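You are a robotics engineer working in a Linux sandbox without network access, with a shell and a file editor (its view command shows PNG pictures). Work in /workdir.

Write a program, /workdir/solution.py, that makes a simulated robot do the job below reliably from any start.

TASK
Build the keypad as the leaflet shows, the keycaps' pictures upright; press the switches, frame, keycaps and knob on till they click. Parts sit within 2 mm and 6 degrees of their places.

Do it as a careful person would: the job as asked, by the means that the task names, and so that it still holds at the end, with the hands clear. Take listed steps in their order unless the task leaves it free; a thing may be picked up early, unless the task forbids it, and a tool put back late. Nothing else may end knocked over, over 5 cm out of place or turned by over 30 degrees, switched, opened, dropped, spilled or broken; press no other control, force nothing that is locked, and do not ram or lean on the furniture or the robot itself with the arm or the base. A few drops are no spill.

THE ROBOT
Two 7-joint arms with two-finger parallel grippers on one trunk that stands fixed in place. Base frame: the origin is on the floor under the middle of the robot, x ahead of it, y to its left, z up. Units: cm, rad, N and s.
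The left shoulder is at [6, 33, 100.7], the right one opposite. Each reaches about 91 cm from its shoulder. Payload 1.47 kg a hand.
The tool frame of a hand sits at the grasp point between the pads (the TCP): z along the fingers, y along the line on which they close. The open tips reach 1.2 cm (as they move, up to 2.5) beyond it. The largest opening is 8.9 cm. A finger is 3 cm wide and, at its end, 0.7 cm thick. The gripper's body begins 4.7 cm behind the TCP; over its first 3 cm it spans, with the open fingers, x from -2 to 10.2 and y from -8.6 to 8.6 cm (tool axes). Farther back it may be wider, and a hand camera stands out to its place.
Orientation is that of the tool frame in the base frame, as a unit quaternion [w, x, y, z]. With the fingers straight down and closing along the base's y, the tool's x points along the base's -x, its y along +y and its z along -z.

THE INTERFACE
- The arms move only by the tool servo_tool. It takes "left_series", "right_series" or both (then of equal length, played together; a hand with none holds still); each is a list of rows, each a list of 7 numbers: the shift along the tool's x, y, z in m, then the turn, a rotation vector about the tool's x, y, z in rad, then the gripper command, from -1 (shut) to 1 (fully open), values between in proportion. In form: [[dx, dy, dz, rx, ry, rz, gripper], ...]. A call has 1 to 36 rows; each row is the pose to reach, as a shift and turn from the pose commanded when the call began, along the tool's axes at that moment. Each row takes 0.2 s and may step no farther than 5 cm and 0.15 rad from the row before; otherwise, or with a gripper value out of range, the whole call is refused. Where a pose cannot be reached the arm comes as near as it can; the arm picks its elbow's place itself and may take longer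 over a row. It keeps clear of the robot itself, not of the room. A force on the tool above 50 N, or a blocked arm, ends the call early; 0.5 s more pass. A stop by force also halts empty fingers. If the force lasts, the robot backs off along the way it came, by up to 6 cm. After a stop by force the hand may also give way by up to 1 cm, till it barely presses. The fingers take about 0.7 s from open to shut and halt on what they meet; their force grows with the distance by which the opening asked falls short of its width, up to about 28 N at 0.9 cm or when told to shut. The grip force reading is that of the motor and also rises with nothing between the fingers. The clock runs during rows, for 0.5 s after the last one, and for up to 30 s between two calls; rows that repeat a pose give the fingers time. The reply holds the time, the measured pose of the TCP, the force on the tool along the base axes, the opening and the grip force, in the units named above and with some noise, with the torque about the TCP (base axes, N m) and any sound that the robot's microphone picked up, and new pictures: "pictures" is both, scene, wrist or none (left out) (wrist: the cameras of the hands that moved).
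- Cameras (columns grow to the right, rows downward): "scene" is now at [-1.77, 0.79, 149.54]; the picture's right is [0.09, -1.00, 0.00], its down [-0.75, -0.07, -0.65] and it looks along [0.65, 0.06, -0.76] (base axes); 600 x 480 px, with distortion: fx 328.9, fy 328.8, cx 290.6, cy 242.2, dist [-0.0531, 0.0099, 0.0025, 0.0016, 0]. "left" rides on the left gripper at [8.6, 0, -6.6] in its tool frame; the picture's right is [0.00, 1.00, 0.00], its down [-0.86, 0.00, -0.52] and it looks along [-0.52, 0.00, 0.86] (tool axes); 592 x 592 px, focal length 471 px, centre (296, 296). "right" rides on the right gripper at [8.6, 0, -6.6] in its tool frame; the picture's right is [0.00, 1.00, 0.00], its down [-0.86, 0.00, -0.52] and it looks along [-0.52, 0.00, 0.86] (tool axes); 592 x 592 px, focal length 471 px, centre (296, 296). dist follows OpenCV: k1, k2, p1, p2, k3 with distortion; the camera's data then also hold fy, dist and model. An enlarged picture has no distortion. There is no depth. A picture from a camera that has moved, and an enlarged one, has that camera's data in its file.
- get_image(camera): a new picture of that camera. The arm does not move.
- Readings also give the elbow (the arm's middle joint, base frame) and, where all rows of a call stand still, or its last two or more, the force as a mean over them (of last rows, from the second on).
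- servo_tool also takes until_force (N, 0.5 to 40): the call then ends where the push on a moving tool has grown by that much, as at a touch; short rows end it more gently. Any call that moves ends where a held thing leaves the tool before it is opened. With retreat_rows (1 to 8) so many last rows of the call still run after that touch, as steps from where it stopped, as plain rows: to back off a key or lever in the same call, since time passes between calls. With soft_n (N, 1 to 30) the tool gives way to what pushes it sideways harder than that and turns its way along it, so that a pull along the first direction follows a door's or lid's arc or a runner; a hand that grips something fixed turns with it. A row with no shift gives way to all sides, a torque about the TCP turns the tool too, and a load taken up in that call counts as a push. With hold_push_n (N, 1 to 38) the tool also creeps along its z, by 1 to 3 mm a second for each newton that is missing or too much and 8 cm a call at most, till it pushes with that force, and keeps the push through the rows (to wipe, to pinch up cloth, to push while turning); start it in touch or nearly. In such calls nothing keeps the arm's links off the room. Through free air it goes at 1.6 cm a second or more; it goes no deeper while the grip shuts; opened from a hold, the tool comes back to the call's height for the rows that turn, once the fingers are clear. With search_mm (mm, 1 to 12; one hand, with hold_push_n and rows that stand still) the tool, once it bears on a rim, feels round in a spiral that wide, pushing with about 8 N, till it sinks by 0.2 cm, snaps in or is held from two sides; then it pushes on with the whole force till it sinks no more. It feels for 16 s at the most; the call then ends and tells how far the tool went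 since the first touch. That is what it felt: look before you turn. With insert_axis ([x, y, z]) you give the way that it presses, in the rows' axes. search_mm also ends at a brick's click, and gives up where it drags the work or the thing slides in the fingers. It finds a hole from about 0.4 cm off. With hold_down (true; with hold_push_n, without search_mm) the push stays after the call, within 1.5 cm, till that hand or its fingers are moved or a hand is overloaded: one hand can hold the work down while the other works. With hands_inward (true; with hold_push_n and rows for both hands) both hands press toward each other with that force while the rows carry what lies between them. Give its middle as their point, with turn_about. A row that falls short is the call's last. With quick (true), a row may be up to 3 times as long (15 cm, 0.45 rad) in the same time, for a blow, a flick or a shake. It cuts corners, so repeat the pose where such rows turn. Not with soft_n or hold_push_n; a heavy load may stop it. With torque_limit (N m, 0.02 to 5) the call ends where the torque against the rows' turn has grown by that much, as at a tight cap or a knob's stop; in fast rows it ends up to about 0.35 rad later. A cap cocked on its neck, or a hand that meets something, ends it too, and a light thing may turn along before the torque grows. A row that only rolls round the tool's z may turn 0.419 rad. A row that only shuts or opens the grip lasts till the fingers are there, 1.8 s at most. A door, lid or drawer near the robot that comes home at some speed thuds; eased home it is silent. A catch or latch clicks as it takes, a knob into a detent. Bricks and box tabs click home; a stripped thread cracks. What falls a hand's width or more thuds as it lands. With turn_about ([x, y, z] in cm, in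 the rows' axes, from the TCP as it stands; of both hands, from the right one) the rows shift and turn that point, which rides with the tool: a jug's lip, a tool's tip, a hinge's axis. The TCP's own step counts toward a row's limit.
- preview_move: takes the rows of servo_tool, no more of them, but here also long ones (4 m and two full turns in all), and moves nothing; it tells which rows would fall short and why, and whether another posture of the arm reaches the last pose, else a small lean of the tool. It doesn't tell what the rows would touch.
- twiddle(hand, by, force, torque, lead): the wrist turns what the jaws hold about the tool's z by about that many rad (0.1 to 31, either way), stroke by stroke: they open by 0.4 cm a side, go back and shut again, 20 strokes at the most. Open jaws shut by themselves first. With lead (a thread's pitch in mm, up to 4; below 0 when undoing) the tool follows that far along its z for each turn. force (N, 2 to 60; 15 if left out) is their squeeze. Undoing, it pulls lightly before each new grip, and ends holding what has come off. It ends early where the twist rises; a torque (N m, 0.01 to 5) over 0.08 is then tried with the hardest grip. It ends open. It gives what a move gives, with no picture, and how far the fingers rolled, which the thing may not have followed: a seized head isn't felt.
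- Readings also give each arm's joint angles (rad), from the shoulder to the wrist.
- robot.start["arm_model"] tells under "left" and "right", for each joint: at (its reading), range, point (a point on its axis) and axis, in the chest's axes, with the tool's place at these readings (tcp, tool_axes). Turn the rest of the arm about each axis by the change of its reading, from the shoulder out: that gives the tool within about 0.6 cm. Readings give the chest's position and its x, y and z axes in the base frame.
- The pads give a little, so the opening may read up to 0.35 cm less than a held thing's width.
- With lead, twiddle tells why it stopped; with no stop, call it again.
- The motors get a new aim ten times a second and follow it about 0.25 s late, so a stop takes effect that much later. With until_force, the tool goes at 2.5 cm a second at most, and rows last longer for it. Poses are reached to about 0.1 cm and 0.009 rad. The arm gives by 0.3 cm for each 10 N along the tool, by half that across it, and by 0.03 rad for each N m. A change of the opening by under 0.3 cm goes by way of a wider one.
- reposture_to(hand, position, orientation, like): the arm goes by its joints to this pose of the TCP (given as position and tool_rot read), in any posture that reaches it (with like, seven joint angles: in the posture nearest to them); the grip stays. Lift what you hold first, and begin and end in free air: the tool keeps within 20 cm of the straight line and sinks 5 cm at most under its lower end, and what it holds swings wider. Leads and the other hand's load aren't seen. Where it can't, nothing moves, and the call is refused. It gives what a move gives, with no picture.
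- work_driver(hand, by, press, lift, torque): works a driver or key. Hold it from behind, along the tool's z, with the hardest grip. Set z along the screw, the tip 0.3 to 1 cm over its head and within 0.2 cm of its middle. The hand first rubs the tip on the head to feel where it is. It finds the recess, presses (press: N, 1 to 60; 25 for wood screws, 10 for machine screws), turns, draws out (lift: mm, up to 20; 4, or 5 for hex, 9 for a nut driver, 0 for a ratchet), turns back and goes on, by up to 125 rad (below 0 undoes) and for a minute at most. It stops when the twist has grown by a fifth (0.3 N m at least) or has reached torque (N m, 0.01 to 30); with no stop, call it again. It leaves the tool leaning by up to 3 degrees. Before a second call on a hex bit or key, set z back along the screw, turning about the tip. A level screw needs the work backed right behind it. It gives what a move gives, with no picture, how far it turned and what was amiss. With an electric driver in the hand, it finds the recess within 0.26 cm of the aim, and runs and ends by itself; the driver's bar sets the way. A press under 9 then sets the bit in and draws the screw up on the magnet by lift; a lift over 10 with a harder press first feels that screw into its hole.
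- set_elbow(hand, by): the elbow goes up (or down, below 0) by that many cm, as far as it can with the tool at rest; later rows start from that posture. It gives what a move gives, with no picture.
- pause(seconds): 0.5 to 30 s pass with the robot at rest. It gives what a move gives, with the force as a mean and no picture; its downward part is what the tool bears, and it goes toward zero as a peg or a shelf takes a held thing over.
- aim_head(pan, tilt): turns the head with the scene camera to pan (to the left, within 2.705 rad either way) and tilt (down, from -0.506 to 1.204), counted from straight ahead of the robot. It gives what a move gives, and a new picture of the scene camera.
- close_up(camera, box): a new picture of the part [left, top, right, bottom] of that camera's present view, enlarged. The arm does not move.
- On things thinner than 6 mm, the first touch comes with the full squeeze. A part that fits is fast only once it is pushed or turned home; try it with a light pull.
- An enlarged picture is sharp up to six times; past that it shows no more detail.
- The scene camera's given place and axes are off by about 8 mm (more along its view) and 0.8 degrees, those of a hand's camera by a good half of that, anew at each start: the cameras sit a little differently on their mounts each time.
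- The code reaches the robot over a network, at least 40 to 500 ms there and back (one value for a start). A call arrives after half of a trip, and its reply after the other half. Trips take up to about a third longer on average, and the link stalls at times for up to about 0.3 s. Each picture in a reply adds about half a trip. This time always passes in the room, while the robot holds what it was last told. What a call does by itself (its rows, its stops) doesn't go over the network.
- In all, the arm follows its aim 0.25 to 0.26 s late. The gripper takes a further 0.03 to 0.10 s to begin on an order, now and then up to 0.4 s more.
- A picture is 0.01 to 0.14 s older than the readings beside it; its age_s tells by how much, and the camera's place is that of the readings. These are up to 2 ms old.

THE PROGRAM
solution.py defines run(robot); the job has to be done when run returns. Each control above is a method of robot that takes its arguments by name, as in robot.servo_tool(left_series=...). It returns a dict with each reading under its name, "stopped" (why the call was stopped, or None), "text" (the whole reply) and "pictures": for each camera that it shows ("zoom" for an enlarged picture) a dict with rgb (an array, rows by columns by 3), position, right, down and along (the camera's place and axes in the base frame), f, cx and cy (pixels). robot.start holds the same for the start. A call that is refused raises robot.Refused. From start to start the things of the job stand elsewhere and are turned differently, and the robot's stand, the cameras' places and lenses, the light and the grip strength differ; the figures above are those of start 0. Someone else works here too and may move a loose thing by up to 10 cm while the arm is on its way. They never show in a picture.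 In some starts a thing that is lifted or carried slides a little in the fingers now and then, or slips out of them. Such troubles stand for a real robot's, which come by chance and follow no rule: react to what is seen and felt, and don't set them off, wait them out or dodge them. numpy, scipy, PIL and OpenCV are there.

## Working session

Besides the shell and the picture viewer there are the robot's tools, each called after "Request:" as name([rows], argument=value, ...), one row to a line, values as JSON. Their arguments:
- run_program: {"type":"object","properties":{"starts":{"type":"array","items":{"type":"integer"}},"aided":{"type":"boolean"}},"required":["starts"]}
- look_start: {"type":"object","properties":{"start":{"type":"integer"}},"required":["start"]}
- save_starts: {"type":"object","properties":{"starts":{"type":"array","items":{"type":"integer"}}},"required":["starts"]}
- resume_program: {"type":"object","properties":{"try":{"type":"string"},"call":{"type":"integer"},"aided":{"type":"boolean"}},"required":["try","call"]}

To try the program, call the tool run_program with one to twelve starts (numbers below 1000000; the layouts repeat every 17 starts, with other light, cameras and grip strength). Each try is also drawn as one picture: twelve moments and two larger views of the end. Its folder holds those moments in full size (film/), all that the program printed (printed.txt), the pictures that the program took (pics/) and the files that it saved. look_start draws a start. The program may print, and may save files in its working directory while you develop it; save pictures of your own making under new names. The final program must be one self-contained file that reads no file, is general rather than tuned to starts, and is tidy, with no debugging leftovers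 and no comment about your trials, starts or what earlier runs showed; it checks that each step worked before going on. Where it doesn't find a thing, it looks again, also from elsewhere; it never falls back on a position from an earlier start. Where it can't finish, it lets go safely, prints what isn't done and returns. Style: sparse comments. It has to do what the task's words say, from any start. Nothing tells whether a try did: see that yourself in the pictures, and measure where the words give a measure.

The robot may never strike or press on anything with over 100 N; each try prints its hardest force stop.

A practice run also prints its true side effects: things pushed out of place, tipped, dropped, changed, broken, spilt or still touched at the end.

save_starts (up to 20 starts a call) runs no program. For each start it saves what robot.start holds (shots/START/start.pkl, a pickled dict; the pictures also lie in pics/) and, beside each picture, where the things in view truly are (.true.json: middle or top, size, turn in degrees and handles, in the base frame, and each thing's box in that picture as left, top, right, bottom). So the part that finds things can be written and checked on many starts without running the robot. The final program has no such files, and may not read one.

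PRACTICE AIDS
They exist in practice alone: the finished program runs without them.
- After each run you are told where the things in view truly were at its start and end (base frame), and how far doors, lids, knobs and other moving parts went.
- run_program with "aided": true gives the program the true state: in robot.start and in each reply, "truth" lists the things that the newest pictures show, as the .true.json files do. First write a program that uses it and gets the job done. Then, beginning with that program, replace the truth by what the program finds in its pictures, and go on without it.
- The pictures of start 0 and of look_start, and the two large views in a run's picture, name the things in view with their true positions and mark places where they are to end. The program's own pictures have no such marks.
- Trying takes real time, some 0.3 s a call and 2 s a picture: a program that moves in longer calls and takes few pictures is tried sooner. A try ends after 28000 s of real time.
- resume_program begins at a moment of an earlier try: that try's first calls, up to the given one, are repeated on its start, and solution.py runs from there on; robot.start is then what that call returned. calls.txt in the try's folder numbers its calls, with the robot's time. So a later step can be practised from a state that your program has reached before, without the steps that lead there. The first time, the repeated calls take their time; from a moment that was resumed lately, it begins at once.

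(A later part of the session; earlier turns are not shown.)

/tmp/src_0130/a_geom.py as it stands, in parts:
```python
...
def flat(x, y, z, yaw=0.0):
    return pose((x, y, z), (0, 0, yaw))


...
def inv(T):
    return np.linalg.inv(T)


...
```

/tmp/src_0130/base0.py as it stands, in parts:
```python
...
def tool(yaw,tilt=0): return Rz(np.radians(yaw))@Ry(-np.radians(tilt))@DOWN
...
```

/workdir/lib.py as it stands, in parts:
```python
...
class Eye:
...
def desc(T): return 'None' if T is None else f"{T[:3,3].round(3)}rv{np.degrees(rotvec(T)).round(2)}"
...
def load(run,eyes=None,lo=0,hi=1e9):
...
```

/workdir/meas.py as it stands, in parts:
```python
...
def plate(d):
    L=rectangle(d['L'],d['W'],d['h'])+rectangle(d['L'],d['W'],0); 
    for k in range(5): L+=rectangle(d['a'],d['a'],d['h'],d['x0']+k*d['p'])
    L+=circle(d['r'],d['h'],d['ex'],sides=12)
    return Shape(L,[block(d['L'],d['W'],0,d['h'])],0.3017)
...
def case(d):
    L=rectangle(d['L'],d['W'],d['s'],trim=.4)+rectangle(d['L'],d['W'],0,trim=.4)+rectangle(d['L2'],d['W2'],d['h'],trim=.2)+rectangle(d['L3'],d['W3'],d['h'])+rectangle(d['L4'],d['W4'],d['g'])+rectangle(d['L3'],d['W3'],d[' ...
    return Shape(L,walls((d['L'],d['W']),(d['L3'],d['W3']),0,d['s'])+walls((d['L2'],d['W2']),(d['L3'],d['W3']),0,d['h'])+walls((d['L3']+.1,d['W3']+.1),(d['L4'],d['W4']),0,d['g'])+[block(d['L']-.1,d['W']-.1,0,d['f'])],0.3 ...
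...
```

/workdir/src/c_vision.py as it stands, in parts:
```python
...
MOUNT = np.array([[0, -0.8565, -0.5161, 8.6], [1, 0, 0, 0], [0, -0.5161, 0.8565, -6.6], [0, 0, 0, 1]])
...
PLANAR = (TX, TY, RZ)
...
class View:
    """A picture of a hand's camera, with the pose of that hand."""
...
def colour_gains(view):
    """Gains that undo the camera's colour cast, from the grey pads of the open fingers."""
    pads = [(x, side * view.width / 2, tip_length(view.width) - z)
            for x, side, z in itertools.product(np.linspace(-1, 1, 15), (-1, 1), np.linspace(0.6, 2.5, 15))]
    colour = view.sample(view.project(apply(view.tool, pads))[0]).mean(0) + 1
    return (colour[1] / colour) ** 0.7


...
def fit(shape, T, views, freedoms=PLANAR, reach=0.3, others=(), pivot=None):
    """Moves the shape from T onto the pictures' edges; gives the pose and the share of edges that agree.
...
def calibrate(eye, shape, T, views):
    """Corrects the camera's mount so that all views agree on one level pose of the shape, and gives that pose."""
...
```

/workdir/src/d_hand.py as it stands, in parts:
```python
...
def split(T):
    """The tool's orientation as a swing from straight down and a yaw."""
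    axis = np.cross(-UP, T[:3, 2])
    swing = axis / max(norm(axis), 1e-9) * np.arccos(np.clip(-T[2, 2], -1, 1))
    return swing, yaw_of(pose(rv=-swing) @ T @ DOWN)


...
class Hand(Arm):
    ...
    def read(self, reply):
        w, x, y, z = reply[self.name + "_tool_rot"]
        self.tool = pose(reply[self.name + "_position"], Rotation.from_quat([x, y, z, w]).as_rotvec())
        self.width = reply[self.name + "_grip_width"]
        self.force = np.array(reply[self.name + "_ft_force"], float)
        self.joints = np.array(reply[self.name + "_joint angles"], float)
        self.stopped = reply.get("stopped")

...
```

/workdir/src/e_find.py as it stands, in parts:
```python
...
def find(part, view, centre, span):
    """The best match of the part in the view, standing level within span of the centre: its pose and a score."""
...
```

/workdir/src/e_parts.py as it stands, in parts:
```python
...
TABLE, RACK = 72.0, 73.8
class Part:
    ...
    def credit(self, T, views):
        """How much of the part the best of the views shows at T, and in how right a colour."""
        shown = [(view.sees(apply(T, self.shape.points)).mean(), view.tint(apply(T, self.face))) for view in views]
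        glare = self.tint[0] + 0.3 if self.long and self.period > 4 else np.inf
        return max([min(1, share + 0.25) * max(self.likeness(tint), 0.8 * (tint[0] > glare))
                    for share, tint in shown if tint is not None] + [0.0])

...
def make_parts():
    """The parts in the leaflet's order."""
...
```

```bash
cd /workdir && md5sum solution.py && ls runs/040_start618 runs/040_start618/film | head -40; for d in runs/040_*; do echo "== $d: snaps $(grep -ci -E 'snap|click' $d/calls.txt)"; done; head -c 1500 runs/040_start618/calls.txt
```

```text
84aea5ffbad81ea15e26a390965eb85b  solution.py
runs/040_start618:
calls.txt
film
film.png
pics
printed.txt
solution.py

runs/040_start618/film:
00_0s.png
01_43s.png
02_86s.png
03_164s.png
04_239s.png
05_335s.png
06_522s.png
07_725s.png
08_947s.png
09_1110s.png
10_1299s.png
11_1461s.png
== runs/040_start612: snaps 0
== runs/040_start613: snaps 0
== runs/040_start614: snaps 0
== runs/040_start615: snaps 0
== runs/040_start616: snaps 0
== runs/040_start617: snaps 0
== runs/040_start618: snaps 0
== runs/040_start619: snaps 0
== runs/040_start620: snaps 0
== runs/040_start624: snaps 0
== runs/040_start625: snaps 0
== runs/040_start628: snaps 0
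1 2.3 s reposture_to
2 3.9 s reposture_to
3 8.3 s reposture_to
4 10.6 s reposture_to
5 12.8 s reposture_to
6 15.0 s reposture_to
7 16.7 s reposture_to
8 18.3 s servo_tool
9 18.7 s get_image
10 20.3 s reposture_to
11 25.5 s servo_tool
12 30.9 s servo_tool
13 31.3 s get_image
14 33.0 s reposture_to
15 35.8 s servo_tool
16 36.2 s get_image
17 39.1 s servo_tool
18 39.5 s get_image
19 42.5 s servo_tool
20 42.9 s get_image
21 45.9 s servo_tool
22 46.3 s get_image
23 49.2 s servo_tool
24 49.6 s get_image
25 52.2 s servo_tool
26 52.6 s get_image
27 57.5 s servo_tool
28 59.1 s servo_tool
29 59.5 s get_image
30 61.4 s servo_tool
31 66.6 s servo_tool
32 71.5 s servo_tool
33 72.0 s get_image
34 75.2 s servo_tool
35 76.7 s servo_tool
36 77.1 s get_image
37 78.8 s servo_tool
38 82.0 s servo_tool
39 82.5 s get_image
40 85.7 s servo_tool
41 87.2 s servo_tool
42 87.6 s get_image
43 89.3 s servo_tool
44 92.2 s servo_tool
45 92.7 s get_image
46 122.8 s servo_tool
47 123.2 s close_up
48 124.7 s close_up
49 126.1 s close_up
50 135.4 s servo_tool
51 135.8 s close_up
52 137.6 s close_up
53 142.1 s servo_tool
54 142.5 s close_up
55 144.8 s close_up
56 147.4 s close_up
57 152.0 s servo_tool
58 152.4 s close_up
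59 153.7 s close_up
60 155.1 s close_up
61 158.6 s reposture_to
62 163.8 s servo_tool
63 169.1 s servo_tool
64 169.6 s close_up
65 171.8 s close_up
66 176.6 s reposture_to
67 180.9 s reposture_to
68 182.6 s reposture_to
69 184.2 s reposture_to
70 187.7 s servo_tool
71 189.2 s servo_tool
72 189.
```

View /workdir/runs/040_start618/film.png

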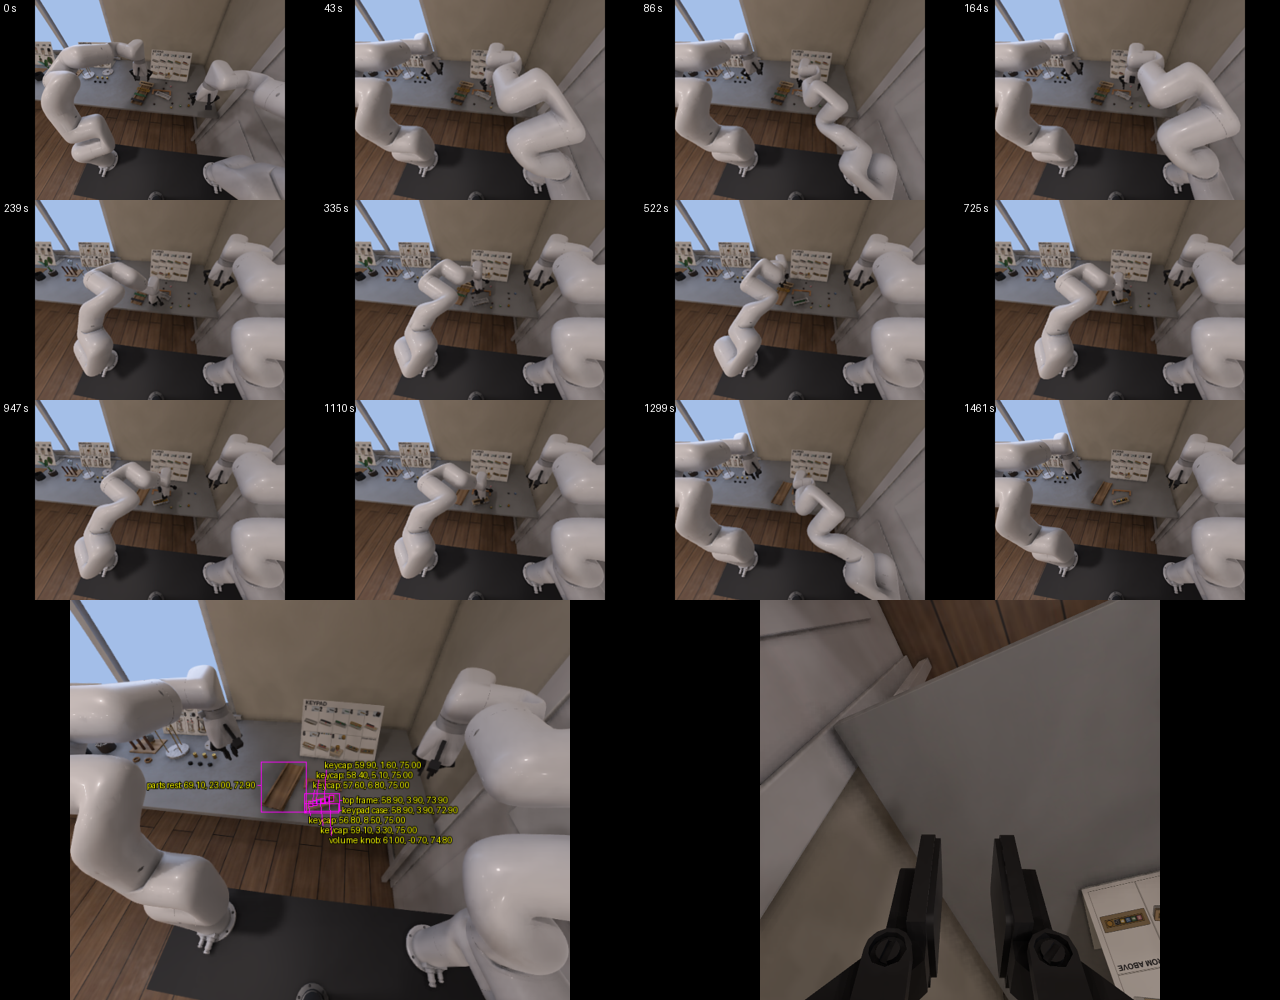

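```bash
cd /workdir && ls runs/040_start618/pics | tail -5; ls runs/040_start618/pics | wc -l; cat runs/040_start618/printed.txt | tail -20; cat > /tmp/fin.py <<'E'
import glob,cv2,numpy as np,sys
ims=[]
for d in sorted(glob.glob(f'/workdir/runs/{sys.argv[1]}_*')):
    f=sorted(glob.glob(d+'/pics/*.png'))[-1]
    im=cv2.imread(f)
    im=im[60:400,0:592] if im.shape[0]==592 else cv2.resize(im,(592,340))
    cv2.putText(im,d[-3:]+' '+f.split('/')[-1],(5,20),0,0.6,(255,255,255),2)
    ims.append(im)
while len(ims)%3: ims.append(ims[0]*0)
cv2.imwrite('/workdir/v/final.png',np.vstack([np.hstack(ims[i:i+3]) for i in range(0,len(ims),3)]))
E
python3 /tmp/fin.py 040
```

```text
718_right.png
719_zoom.json
719_zoom.png
728_right.json
728_right.png
208
the board has slid in the fingers
the plate has moved
the plate has moved
the plate has moved
the switch is not where it was
the switch has slid in the fingers
the frame has slid in the fingers
The keypad is built.
```

View /workdir/v/final.png

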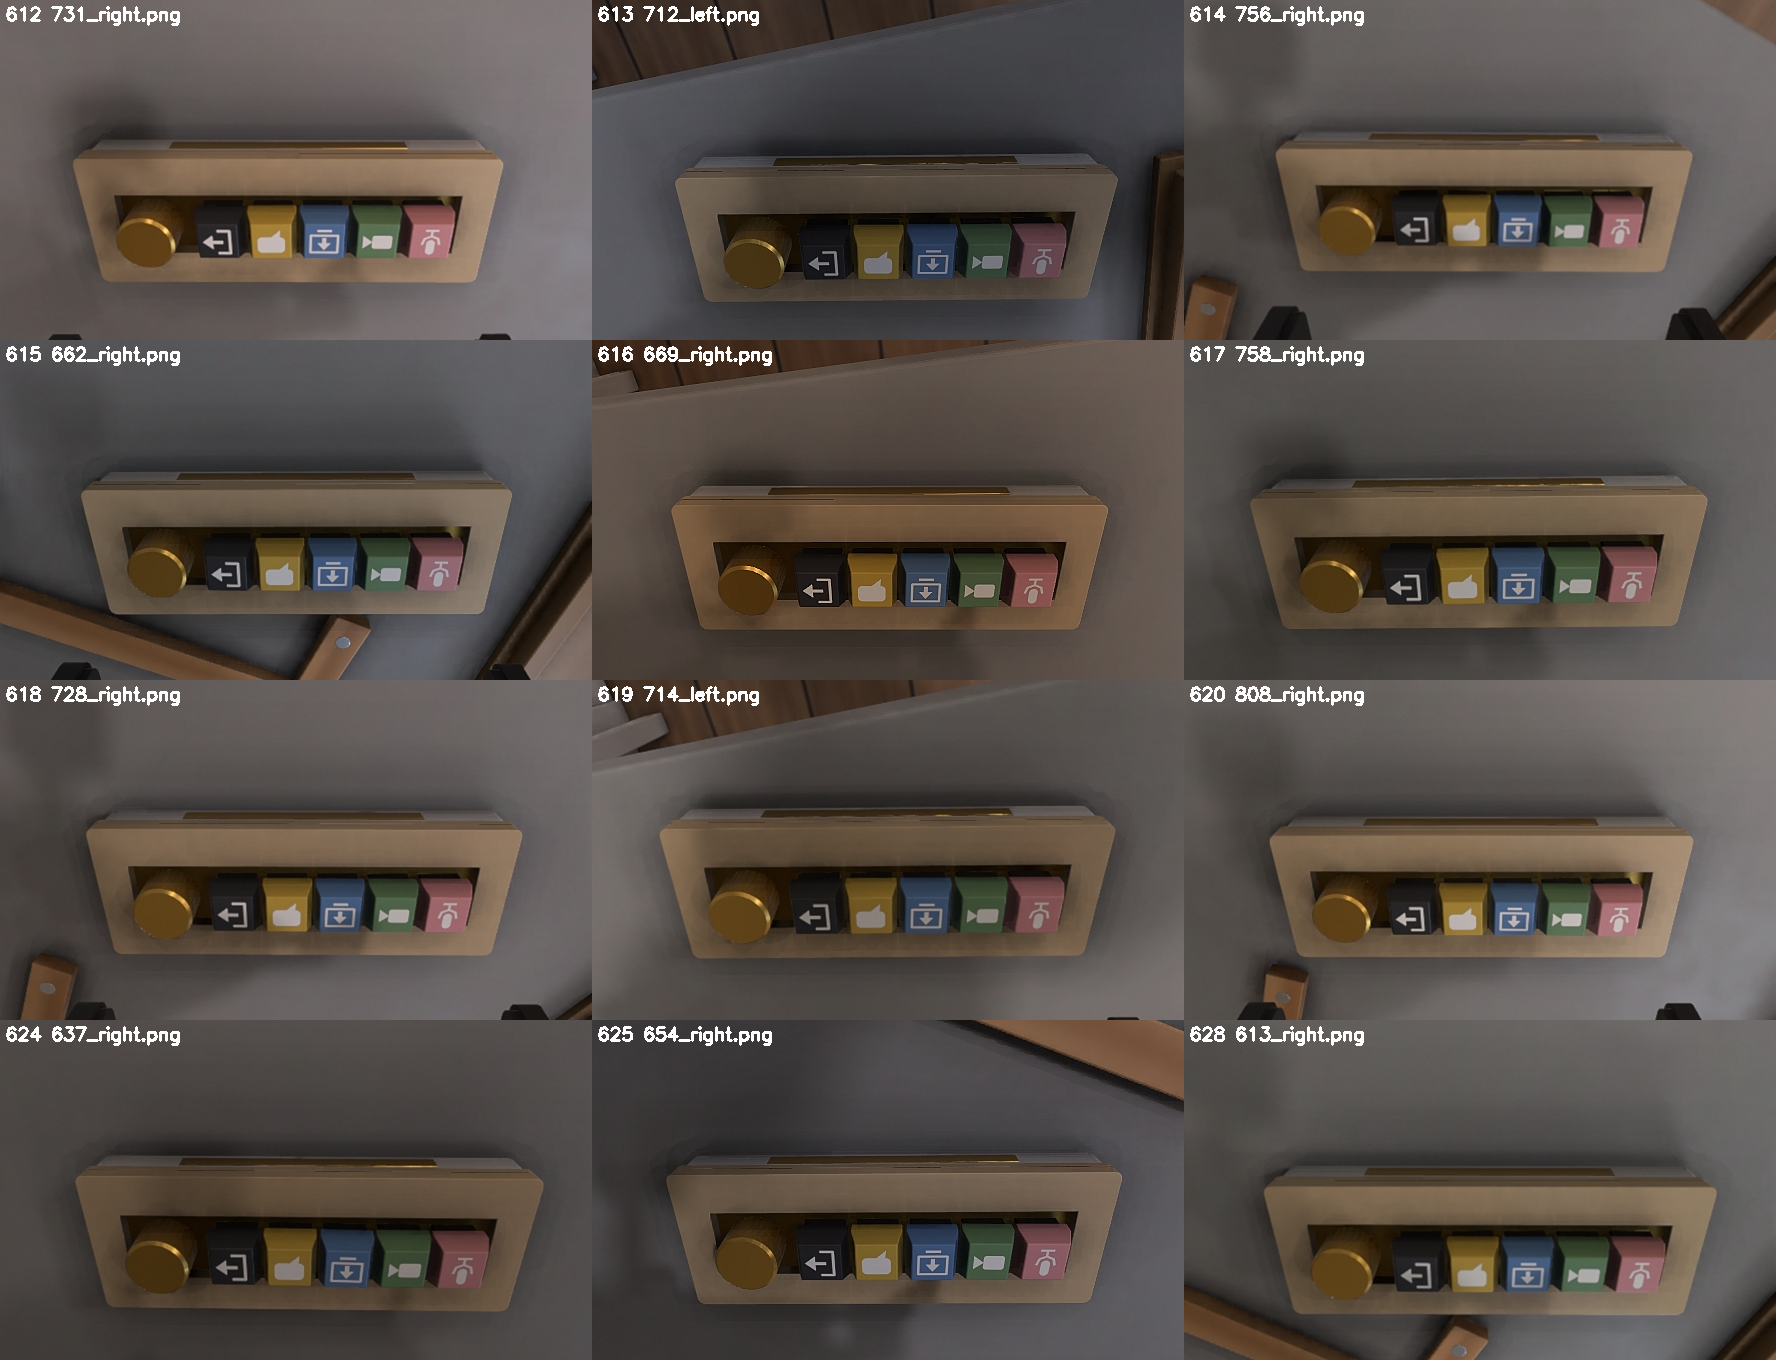

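```bash
cd /workdir && awk '$2>330 && $2<620' runs/040_start618/calls.txt | grep -E 'close_up|get_image' | tr '\n' ';'; echo; ls runs/040_start618/pics/*.png | xargs -n1 basename | tr '\n' ' '
```

```text
136 335.6 s get_image;163 389.2 s close_up;170 405.0 s get_image;182 426.9 s close_up;189 442.2 s get_image;220 502.5 s close_up;227 518.4 s close_up;234 534.5 s close_up;240 544.7 s close_up;247 559.8 s get_image;271 610.7 s close_up;
000_left.png 000_right.png 000_scene.png 011_right.png 017_right.png 020_right.png 023_right.png 026_right.png 028_right.png 031_right.png 033_right.png 037_right.png 042_right.png 046_right.png 050_right.png 054_right.png 058_right.png 061_zoom.png 062_zoom.png 063_zoom.png 066_zoom.png 067_zoom.png 069_zoom.png 070_zoom.png 072_zoom.png 074_zoom.png 075_zoom.png 077_zoom.png 082_zoom.png 083_zoom.png 092_left.png 095_left.png 099_left.png 102_left.png 106_left.png 109_left.png 114_zoom.png 134_zoom.png 151_left.png 154_left.png 158_zoom.png 166_left.png 195_zoom.png 203_left.png 216_zoom.png 224_left.png 257_zoom.png 264_zoom.png 272_zoom.png 278_zoom.png 286_left.png 311_zoom.png 318_left.png 321_left.png 323_left.png 325_left.png 328_left.png 329_zoom.png 331_zoom.png 334_zoom.png 341_left.png 342_zoom.png 353_zoom.png 360_left.png 361_zoom.png 377_zoom.png 386_right.png 387_zoom.png 404_zoom.png 422_zoom.png 430_right.png 431_zoom.png 456_zoom.png 471_zoom.png 479_left.png 480_zoom.png 493_zoom.png 500_left.png 501_zoom.png 519_zoom.png 534_zoom.png 542_left.png 554_zoom.png 561_left.png 579_zoom.png 596_zoom.png 603_right.png 604_zoom.png 620_zoom.png 629_right.png 630_zoom.png 643_zoom.png 653_right.png 654_zoom.png 669_zoom.png 677_right.png 678_zoom.png 692_zoom.png 701_right.png 702_zoom.png 711_zoom.png 718_right.png 719_zoom.png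 728_right.png 
```

```bash
cd /workdir && python3 - <<'E'
import cv2,numpy as np,json
d='runs/040_start618/pics/'
ims=[cv2.imread(d+n+'_zoom.png') for n in ('257','264','272','278')]
print([i.shape for i in ims])
cv2.imwrite('v/a.png',np.vstack([np.hstack([cv2.resize(i,(600,600)) for i in ims[:2]]),np.hstack([cv2.resize(i,(600,600)) for i in ims[2:]])]))
for n in ('257','264','272','278'): print(open(d+n+'_zoom.json').read().replace('\n','').replace(' ',''))
E
cat lib.py | head -60
```

```text
[(592, 592, 3), (592, 592, 3), (592, 592, 3), (592, 592, 3)]
{"position":[69.42,12.77,88.8],"right":[-0.9771,0.213,0.0008],"down":[0.1823,0.8342,0.5204],"along":[0.1103,0.5087,-0.8539],"f":670.6,"cx":281.8,"cy":421.2,"age_s":0.057}
{"position":[73.15,30.12,88.86],"right":[0.9787,-0.2053,-0.0017],"down":[-0.1749,-0.8383,0.5164],"along":[-0.1074,-0.5051,-0.8563],"f":808.6,"cx":279.7,"cy":266.0,"age_s":0.053}
{"position":[69.32,12.13,88.84],"right":[-0.9786,0.2058,-0.0001],"down":[0.1765,0.8394,0.5139],"along":[0.106,0.503,-0.8578],"f":673.8,"cx":284.6,"cy":378.9,"age_s":0.039}
{"position":[69.79,13.93,88.85],"right":[-0.9786,0.2057,0.0],"down":[0.1756,0.8351,0.5213],"along":[0.1072,0.5102,-0.8533],"f":675.5,"cx":285.2,"cy":385.6,"age_s":0.049}
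import pickle, numpy as np, cv2, sys, glob, json, time
np.set_printoptions(precision=3,suppress=True,linewidth=170)
for f in ('a_geom','b_shapes0','b_shapes1','c_vision','d_hand','e_parts','e_find','f_grasp','f_job'): exec(compile(open(f'/workdir/src/{f}.py').read(),f,'exec'))
class Eye:
    def __init__(s): s.mount=MOUNT.copy(); s.gains=1
def toolT(r,h):
    q=r[h+'_tool_rot']; T=np.eye(4); T[:3,:3]=Rotation.from_quat([q[1],q[2],q[3],q[0]]).as_matrix(); T[:3,3]=r[h+'_position']; return T
def desc(T): return 'None' if T is None else f"{T[:3,3].round(3)}rv{np.degrees(rotvec(T)).round(2)}"
def eyes_of(run,cp=None):
    E={'left':Eye(),'right':Eye()}; fs=sorted(glob.glob(f'/workdir/runs/{run}/cp*.pkl'),key=lambda f:int(f.split('cp')[-1][:-4]))
    if fs:
        st=pickle.load(open(fs[-1],'rb')); E['left'].mount=st['mounts'][0][0]; E['right'].mount=st['mounts'][1][0]; E['left'].gains,E['right'].gains=st.get('gains',(1,1))
    return E
def load(run,eyes=None,lo=0,hi=1e9):
    eyes=eyes or eyes_of(run); out={}; last=None
    for n,(k,kw,r) in enumerate(pickle.load(open(f'/workdir/runs/{run}/log.pkl','rb')),1):
        if 'left_position' in r: last=r
        for c,p in (r.get('pictures') or {}).items():
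            if not lo<=n<=hi: continue
            h=kw['camera']; p={**p,'rgb':cv2.imdecode(p['rgb'],1)} if p['rgb'].ndim<3 else p
            v=View(p,toolT(last,h),last[h+'_grip_width'],eyes[h]); v.hand=h; v.truth=r.get('truth'); v.n=n; out[n]=v
    return out
def draw(v,items=(),k=1,gain=None):
    im=v.rgb[:,:,::-1].astype(np.float32); im=np.clip(im*(gain or 115/im.mean()),0,255).astype(np.uint8)
    im=cv2.resize(im,None,fx=k,fy=k,interpolation=cv2.INTER_CUBIC if k>1 else cv2.INTER_AREA)
    for sh,T,*o in items:
        e=Edges(sh,T,v,0.1,o[0] if o else ())
        for u in e.uv: cv2.circle(im,tuple(np.rint(((u+.5)*k-.5)*8).astype(int)),6,(0,0,255),-1,cv2.LINE_AA,3)
    cv2.putText(im,str(v.n),(4,16),0,0.55,(0,255,255),1)
    return im
def sheet(ims,cols,path='/workdir/v/a.png'):
    ims=list(ims); ims+=[ims[0]*0]*(-len(ims)%cols); cv2.imwrite(path,np.vstack([np.hstack(ims[i:i+cols]) for i in range(0,len(ims),cols)]))
def tpose(t): return flat(t['centre'][0],t['centre'][1],t['foot_top_z'][0],np.radians(t['yaw']))
```

View /workdir/v/a.png

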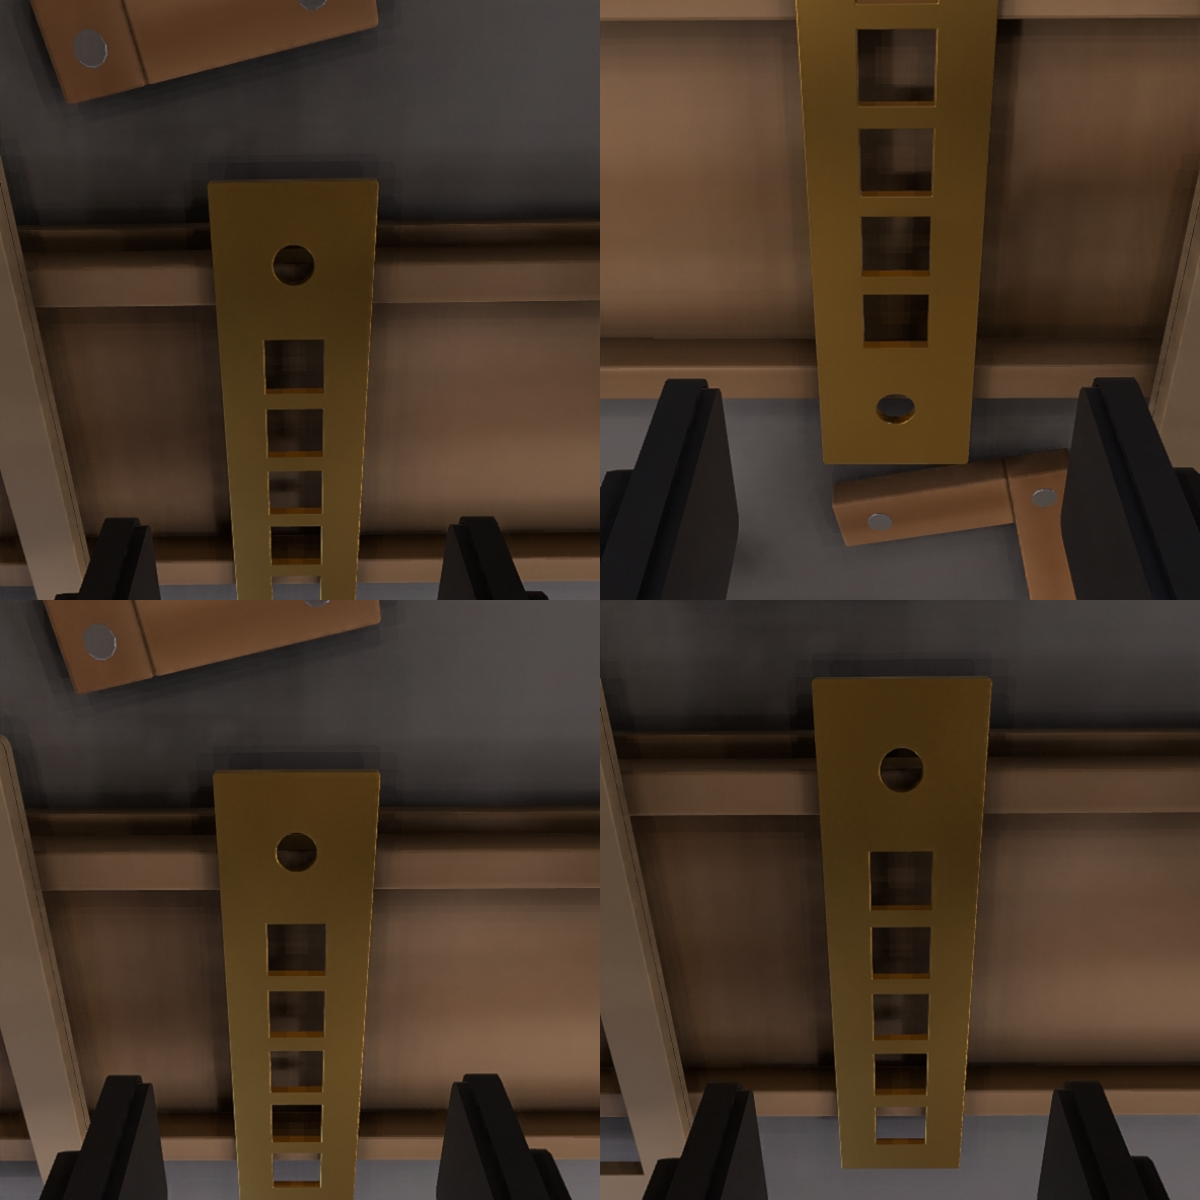

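```bash
cd /workdir && export OMP_NUM_THREADS=1 && cat > pl.py <<'E'
from lib import *
from PIL import Image
def pview(run,name,eye,width):
    d=f'/workdir/runs/{run}/pics/'
    j=json.load(open(d+name+'.json')); j['rgb']=np.array(Image.open(d+name+'.png').convert('RGB'))
    C=np.eye(4); C[:3,:3]=Rotation.from_matrix(np.array([j['right'],j['down'],j['along']]).T).as_matrix(); C[:3,3]=j['position']
    v=View(j,C@inv(MOUNT),width,eye); v.n=name; return v
def peye(run,hand):
    e=Eye(); e.gains=colour_gains(pview(run,'000_'+hand,e,8.88)); return e
E
cat > /tmp/p1.py <<'E'
import sys; sys.path.insert(0,'/workdir')
from pl import *
run='040_start618'
L=peye(run,'left'); R=peye(run,'right')
P=make_parts(); case=P[0]; plate=P[3]
c0=flat(66.9,2.1,72,np.radians(-114))
print(desc(calibrate(L,case.shape,c0,[pview(run,f'{n:03d}_left',L,8.88) for n in (92,95,99,102,106,109)])))
print(desc(calibrate(R,case.shape,c0,[pview(run,f'{n:03d}_right',R,8.88) for n in (37,42,46,50,54,58)])))
pickle.dump((L,R),open('/tmp/eyes618.pkl','wb'))
true=flat(71.52,22.5,RACK,np.radians(-102))
for n in (257,264,272,278):
    v=pview(run,f'{n}_zoom',L,5.0)
    out=[]
    for flip in (0,np.pi):
        for x in ((0,-1.905,1.905) if not flip else (0.675,-1.23,2.58)):
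            T,a=fit(plate.shape,true@flat(x,0,0,flip),[v],PLANAR,0.25)
            out.append(f"f{int(flip>0)} x{(inv(true)@T)[0,3]:.2f} a{a:.2f} c{plate.credit(T,[v]):.2f}")
    print(n,' | '.join(out))
for n in (11,17,20,23,26,28,31,33):
    v=pview(run,f'{n:03d}_right',R,8.88)
    T,s=find(plate,v,np.r_[v.tool[:2,3]-14*v.tool[:2,0],RACK],32)
    print(n,None if T is None else desc(inv(true)@T),round(s,2))
E
python3 /tmp/p1.py
```

```text
[66.897  2.007 72.   ]rv[  -0.     -0.   -114.06]
[66.933  2.105 72.   ]rv[  -0.     -0.   -114.43]
257 f0 x0.10 a0.85 c1.00 | f0 x-1.81 a0.64 c0.97 | f0 x1.98 a0.55 c1.00 | f1 x0.83 a0.50 c1.00 | f1 x-1.07 a0.53 c1.00 | f1 x2.74 a0.41 c1.00
264 f0 x0.04 a0.98 c1.00 | f0 x-1.87 a0.70 c0.89 | f0 x1.94 a0.67 c1.00 | f1 x0.79 a0.60 c1.00 | f1 x-1.27 a0.62 c0.97 | f1 x2.50 a0.52 c1.00
272 f0 x0.13 a0.92 c1.00 | f0 x-1.78 a0.64 c1.00 | f0 x2.03 a0.55 c1.00 | f1 x0.87 a0.47 c1.00 | f1 x-1.03 a0.55 c1.00 | f1 x2.78 a0.41 c1.00
278 f0 x0.11 a0.92 c1.00 | f0 x-1.79 a0.59 c1.00 | f0 x2.02 a0.68 c1.00 | f1 x0.44 a0.67 c1.00 | f1 x-1.05 a0.48 c1.00 | f1 x2.76 a0.52 c1.00
11 [-0.02   0.176  0.   ]rv[ 0.    0.   -0.33] 0.69
17 [18.926  4.445  0.   ]rv[  0.     0.   -13.15] 0.26
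20 [21.295 -1.939  0.   ]rv[  0.     0.   -12.52] 0.01
23 [ 29.563 -19.235   0.   ]rv[ 0.    0.   11.73] 0.25
26 [ 41.735 -33.821   0.   ]rv[  0.     0.   102.03] 0.24
28 [ 42.327 -33.49    0.   ]rv[  0.     0.   101.82] 0.18
31 [  0.075 -10.421   0.   ]rv[ 0.    0.   -0.53] 0.32
33 [-10.094 -27.621   0.   ]rv[ 0.    0.   11.84] 0.3
```

```bash
cd /workdir && ls runs/*/log.pkl | wc -l; ls runs/*/log.pkl | sed 's/runs\///;s/\/log.pkl//' | tr '\n' ' '; echo; grep -c "plate has moved\|board has moved" runs/0[2-4]*/printed.txt | grep -v ':0'; sed -n 1,60p runs/039_start445/trace.txt | cut -c1-200; cat src/x_dev.py | head -120
```

```text
124
004_start0 005_start0 006_start0 007_start0 007_start1 007_start3 007_start9 008_start0 009_start0 010_start0 011_start0 012_start0 013_start0 014_start0 015_start0 016_start0 017_start0 018_start0 018_start1 018_start2 018_start3 018_start4 018_start5 018_start6 018_start7 018_start8 019_start12 019_start13 019_start16 019_start9 020_start0 021_start0 022_start0 022_start1 022_start12 022_start13 022_start2 022_start3 022_start6 022_start9 023_start6 024_start6 025_start102 025_start103 025_start104 025_start105 025_start106 025_start107 025_start108 025_start109 025_start110 025_start111 025_start114 025_start115 026_start0 026_start105 026_start107 026_start115 026_start13 026_start16 026_start4 026_start8 027_start0 027_start105 027_start107 027_start13 027_start16 027_start4 028_start1 028_start10 028_start11 028_start14 028_start15 028_start16 028_start2 028_start4 029_start1 029_start10 029_start11 029_start12 029_start13 029_start14 029_start15 029_start16 029_start2 029_start3 029_start4 029_start7 030_start205 030_start206 030_start207 030_start208 030_start211 030_start213 030_start214 030_start215 030_start217 030_start218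 030_start219 030_start220 031_start306 031_start307 031_start308 031_start309 031_start310 031_start311 031_start312 031_start314 031_start318 031_start319 031_start320 031_start322 039_start307 039_start445 039_start450 039_start456 039_start470 039_start473 039_start478 039_start483 039_start488 039_start495 039_start515 039_start519 
runs/022_start2/printed.txt:3
runs/022_start9/printed.txt:2
runs/025_start102/printed.txt:1
runs/025_start115/printed.txt:5
runs/028_start15/printed.txt:1
runs/030_start215/printed.txt:1
runs/031_start320/printed.txt:1
runs/040_start618/printed.txt:3
      # 5 reposture_to ELBOW [13.43, -32.66, 129.32]
      # 6 reposture_to ELBOW [16.02, -31.39, 128.5]
    find 25 case [ 71.   -40.09  72.  ] 32 -> ([ 55.73 -43.25  72.  ]rv[ 0.   0.  45.3],0.639)
    find 25 case [ 64.9  -48.18  72.  ] 32 -> ([ 55.89 -43.1   72.  ]rv[ 0.   0.  45.3],0.657)
    find 25 case [ 54.79 -50.1   72.  ] 32 -> ([ 55.87 -43.07  72.  ]rv[ 0.  0. 45.],0.671)
    find 25 case [ 46.19 -44.69  72.  ] 32 -> ([ 55.93 -43.08  72.  ]rv[ 0.  0. 45.],0.815)
  set_camera 45 -> .
    find 45 pad [ 65.27 -24.72  73.8 ] 32 -> ([ 58.97 -18.35  73.8 ]rv[ 0.  0. 53.],0.882)
    find 45 board [ 65.27 -24.72  73.8 ] 32 -> ([ 64.57 -22.57  73.8 ]rv[  -0.    -0.  -126.6],0.883)
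    find 45 plate [ 65.27 -24.72  73.8 ] 32 -> ([ 70.48 -27.    73.8 ]rv[  -0.    -0.  -126.6],0.826)
    find 45 frame [ 65.27 -24.72  73.8 ] 32 -> ([ 77.58 -32.32  73.8 ]rv[ 0.   0.  53.1],0.858)
    recognise 47 -> (exit,exit180,[ 41.06 -25.95  72.  ]rv[ 0.   0.  44.7],0.277)
    recognise 49 -> (None,None,None,0.000)
    recognise 51 -> (switch,switch,[ 50.  -34.2  72. ]rv[ 0.   0.  84.9],0.961)
    recognise 53 -> (knob,knob,[ 44.86 -43.31  72.  ]rv[0. 0. 0.],0.966)
    recognise 54 -> (switch,switch,[ 50.52 -23.97  72.  ]rv[ 0.   0.  13.9],0.910)
    recognise 56 -> (switch,switch,[ 44.02 -60.45  72.  ]rv[ 0.   0.  75.5],0.900)
    recognise 57 -> (switch,switch,[ 40.43 -50.13  72.  ]rv[ 0.   0.  73.2],0.915)
    recognise 58 -> (camera,camera,[ 25.08 -57.35  72.  ]rv[  0.    0.  142.5],0.660)
    recognise 59 -> (screen,screen,[ 37.71 -55.06  72.  ]rv[ 0.   0.  14.2],0.859)
    recognise 60 -> (microphone,microphone,[ 35.5  -64.79  72.  ]rv[  -0.   -0. -123.],0.786)
    recognise 61 -> (exit,exit,[ 62.52 -50.41  72.  ]rv[ 0.   0.  90.3],0.803)
    recognise 63 -> (chat,chat,[ 29.32 -51.    72.  ]rv[  0.    0.  163.4],0.844)
    recognise 64 -> (switch,switch,[ 37.31 -48.01  72.  ]rv[ 0.   0.  47.7],0.950)
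    recognise 76 -> (camera,camera,[ 24.98 -57.45  72.  ]rv[  0.    0.  142.2],0.819)
  examine 76 [ 25.08 -57.35  72.  ] -> None
mount [ 0.01 -0.21  0.32]rv[-0.3 -0.1  0.2]
   case [ 55.87 -43.11  72.  ]rv[  -0.    -0.  -135.1]
   pad [ 58.97 -18.35  73.8 ]rv[ 0.  0. 53.]
   board [ 64.57 -22.57  73.8 ]rv[  -0.    -0.  -126.6]
   plate [ 70.48 -27.    73.8 ]rv[  -0.    -0.  -126.6]
   switch [ 50.  -34.2  72. ]rv[ 0.   0.  84.9]
   switch [ 50.52 -23.97  72.  ]rv[ 0.   0.  13.9]
   switch [ 44.02 -60.45  72.  ]rv[ 0.   0.  75.5]
   switch [ 40.43 -50.13  72.  ]rv[ 0.   0.  73.2]
   switch [ 37.31 -48.01  72.  ]rv[ 0.   0.  47.7]
   frame [ 77.58 -32.32  73.8 ]rv[ 0.   0.  53.1]
   microphone [ 35.5  -64.79  72.  ]rv[  -0.   -0. -123.]
   camera [ 24.98 -57.45  72.  ]rv[  0.    0.  142.2]
   screen [ 37.71 -55.06  72.  ]rv[ 0.   0.  14.2]
   chat [ 29.32 -51.    72.  ]rv[  0.    0.  163.4]
   exit [ 62.52 -50.41  72.  ]rv[ 0.   0.  90.3]
   knob [ 44.86 -43.31  72.  ]rv[0. 0. 0.]
== cp 76 t 190.9 choose_site case
== cp 76 t 190.9 place_case case
    refit 80 -> ([ 55.87 -43.11  72.  ]rv[  -0.   -0. -135.],0.938)
  confirm 80 case [ 55.87 -43.11  72.  ]rv[  -0.    -0.  -135.1] -> None
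    settle 83 -> True
  take 84 case 0.000 R [ 55.87 -43.11  72.  ]rv[  -0.    -0.  -135.1] G(w1.25,l0.00) -> None
  lower 89 [ 52.56 -36.84  75.2 ]rv[145.6 105.8   0. ] -> 0.043
    fit see_keypad [ 0.1  -0.01  0.  ]rv[0.  0.  0.2] 0.89
== cp 99 t 252.8 install pad
    refit 102 -> ([ 58.87 -18.24  73.8 ]rv[  -0.    -0.  -126.9],0.906)
  confirm 102 pad [ 58.97 -18.35  73.8 ]rv[  -0.   -0. -127.] -> None
    settle 105 -> True
  take 106 pad 1.036 R [ 58.97 -18.35  73.8 ]rv[  -0.   -0. -127.] G(w2.54,l0.00) -> None
    fit sight [-0.04  0.    0.03]rv[ 0.  -0.1 -0. ] 0.24
    fit sight [0.01 0.   0.  ]rv[ 0. -0. -0.] 0.83
    fit see_keypad [ 0.01 -0.    0.  ]rv[ 0.   0.  -0.2] 0.88
    settle 120 -> True


import pickle, time, sys, os, traceback
np.set_printoptions(precision=2,suppress=True,linewidth=170)
LOG=[]; OUT=[]
def P(*a): OUT.append(' '.join(map(str,a)))
class Rec:
    def __init__(s,robot): s._r=robot; s.start=robot.start; s.Refused=robot.Refused; s.n=0; s.seen=[]; s.t=0
    def __getattr__(s,k):
        f=getattr(s._r,k)
        def g(**kw):
            try: r=f(**kw)
            except s.Refused as e: P('      # REFUSED',k,str(e)[:200]); raise
            s.n+=1; s.t=r.get('time_s',s.t)
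            if r.get('truth'): s.seen=r['truth']
            q=dict(r)
            if q.get('pictures'): q['pictures']={c:{**p,'rgb':cv2.imencode('.jpg',p['rgb'],[1,97])[1]} for c,p in q['pictures'].items()}
            LOG.append((k,kw,q))
            ex=[l for l in r['text'].split('\n') if not l.startswith(('time_s','left_','right_','chest','head pan','left joints','right joints')) and "stops so far" not in l and "times; it has" not in l and 'as much as was asked' not in l]
            if kw.get('until_force',0)>4.5 or 'hold_push_n' in kw:
                h='left' if 'left_series' in kw else 'right'; ex=[f"uf{kw.get('until_force')} z{r[h+'_position'][2]-72:.2f} F{r[h+'_ft_force']} M{r[h+'_ft_torque']} w{r[h+'_grip_width']}"]+[e[:150] for e in ex]
            if 'right_elbow' in r and r['right_elbow'][1]<-31: ex.append(f"ELBOW {r['right_elbow']}")
            if ex and k not in('get_image','close_up'): P('      #',s.n,k,' / '.join(ex)[:300])
            return r
        return g
def desc(T): return 'None' if T is None else f"{T[:3,3].round(2)}rv{np.degrees(rotvec(T)).round(1)}"
def short(a):
    if isinstance(a,Part): return a.name+(str(a.tilt) if a.tilt else '')
    if isinstance(a,Hand): return a.name[0].upper()
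    if isinstance(a,Grasp): return f'G(w{a.width:.2f},l{a.risk:.2f})'
    if isinstance(a,np.ndarray): return desc(a) if a.shape==(4,4) else str(a.round(2)) if a.size<4 else '.'
    if isinstance(a,(tuple,list)): return '('+','.join(map(short,a))+')' if len(a)<5 else '.'
    if isinstance(a,(float,np.floating)): return f'{a:.3f}'
    if isinstance(a,(str,int,bool,type(None),np.bool_)): return str(a)
    return '.'
REC=[None]
def trace(owner,name,args=True,ind='  ',only=None):
    f=getattr(owner,name) if not isinstance(owner,dict) else owner[name]
    def g(*a,**k):
        try: r=f(*a,**k)
        except Trouble as e: P(ind+name,REC[0].n,'TROUBLE',e); raise
        if only is None or sys._getframe(1).f_code.co_name in only: P(ind+name,REC[0].n,*([short(x) for x in a if short(x)!='.'] if args else []),'->',short(r))
        return r
    if isinstance(owner,dict): owner[name]=g
    else: setattr(owner,name,g)
def truth_near(T):
    ts=[t for t in REC[0].seen if t['name'] not in('parts rest','leaflet') and norm(np.subtract(t['centre'][:2],T[:2,3]))<7]
    out=[]
    for t in ts:
        c=apply(inv(T),t['centre']); out.append(f"{t['name'].split()[-1]}({c[0]:.1f},{c[1]:.1f},z{t['foot_top_z'][0]-72:.1f}-{t['foot_top_z'][1]-72:.1f},y{np.degrees(wrap(np.radians(t['yaw'])-yaw_of(T))):.0f},t{t['tilt']})")
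    P('    truth',*out)
RUN=run
def run(robot):
    rec=REC[0]=Rec(robot); t0=time.process_time()
    for n in 'draw_away take lower feel rub sweep bed locate study pick_off pinch examine set_camera confirm free_place'.split(): trace(Job,n)
    trace(Job,'line_up',False)
    trace(Hand,'settle',False,'    ')
    trace(globals(),'find',True,'    ',('spot_long','confirm')); trace(globals(),'recognise',False,'    '); trace(globals(),'perch',False,'    '); trace(Part,'refit',False,'    ',('confirm',))
    f0=fit
    def fit2(shape,T,views,*a,**k):
        r=f0(shape,T,views,*a,**k)
        if sys._getframe(1).f_code.co_name in ('sight','see_keypad'): P('    fit',sys._getframe(1).f_code.co_name,desc(inv(T)@r[0]),round(r[1],2))
        return r
    globals()['fit']=fit2
    adv=Job.advance; sv=Job.survey
    def advance(job):
        part,step=job.next_step(); checkpoint(job,f'{step.__name__} {short(part.form)}')
        if 'HOOK' in globals(): HOOK(job,part,step)
        if len(job.parts)-1-len(job.loose)>=STOP_AT: raise Stuck('dev stop')
        adv(job)
        if step.__name__=='install' and job.case.at is not None and part not in job.loose and part.name in('plate','frame','knob'): truth_near(job.case.at)
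    def survey(job):
        if RESUME: return restore(job,RESUME)
        sv(job); P('mount',desc(inv(MOUNT)@job.hand.mount))
        for p in job.parts: P('  ',short(p.form),desc(p.at))
    Job.advance,Job.survey=advance,survey
    if RESUME: rec.start={**robot.start,**pickle.load(open(RESUME,'rb'))['start']}
    try: globals().get('MAIN',RUN)(rec)
    except Exception: P(traceback.format_exc()[-1200:]); print(traceback.format_exc()[-160:])
    finally:
        pickle.dump(LOG,open('log.pkl','wb')); open('trace.txt','w').write('\n'.join(OUT)+'\n'); print('calls',rec.n,'cpu',round(time.process_time()-t0))
def checkpoint(job,k):
    st={'parts':[(p.at,p.last,p.forms.index(p.form),p.tries) for p in job.parts],'built':[i for i,p in enumerate(job.parts) if i and p not in job.loose],'mounts':[(h.mount,h.calibrated,h.parked,h.opening) for h in job.hands],'gains':[h.gains for h in job.hands],'hand':job.hands.index(job.hand),'site':job.site,'rack':job.rack,'hub':job.hub,
        'bench':(job.bench.origin,job.bench.fixed),'area':job.area,'start':{k:v for k,v in REC[0].start.items() if k in('arm_model','chest position','head pan, tilt','pictures')}}
    st['start']['pictures']={c:{**p,'rgb':np.zeros((len(p['rgb']),4,3),np.uint8)} for c,p in st['start']['pictures'].items()}
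    pickle.dump(st,open(f'cp{REC[0].n+BASE[0]}.pkl','wb')); P('== cp',REC[0].n+BASE[0],'t',REC[0].t,k)
BASE=[0]
def restore(job,path):
    st=pickle.load(open(path,'rb')); BASE[0]=int(path.split('cp')[-1][:-4])
    for p,s in zip(job.parts,st['parts']): p.at,p.last,p.form,p.tries=s[0],s[1],p.forms[s[2]],s[3]
    for i in st['built']: p=job.parts[i]; job.loose.remove(p); job.case.take_on(p)
    for h,m in zip(job.hands,st['mounts']): h.mount,h.calibrated,h.parked,h.opening=m
    for h,g in zip(job.hands,st.get('gains',(1,1))): h.gains=g
    job.hand=job.hands[st['hand']]; job.site=st['site']; job.rack=st['rack']; job.hub=st['hub']
    job.bench=Bench.__new__(Bench); job.bench.origin,job.bench.fixed=st['bench']; job.area=st['area']; job.mark_area()
```

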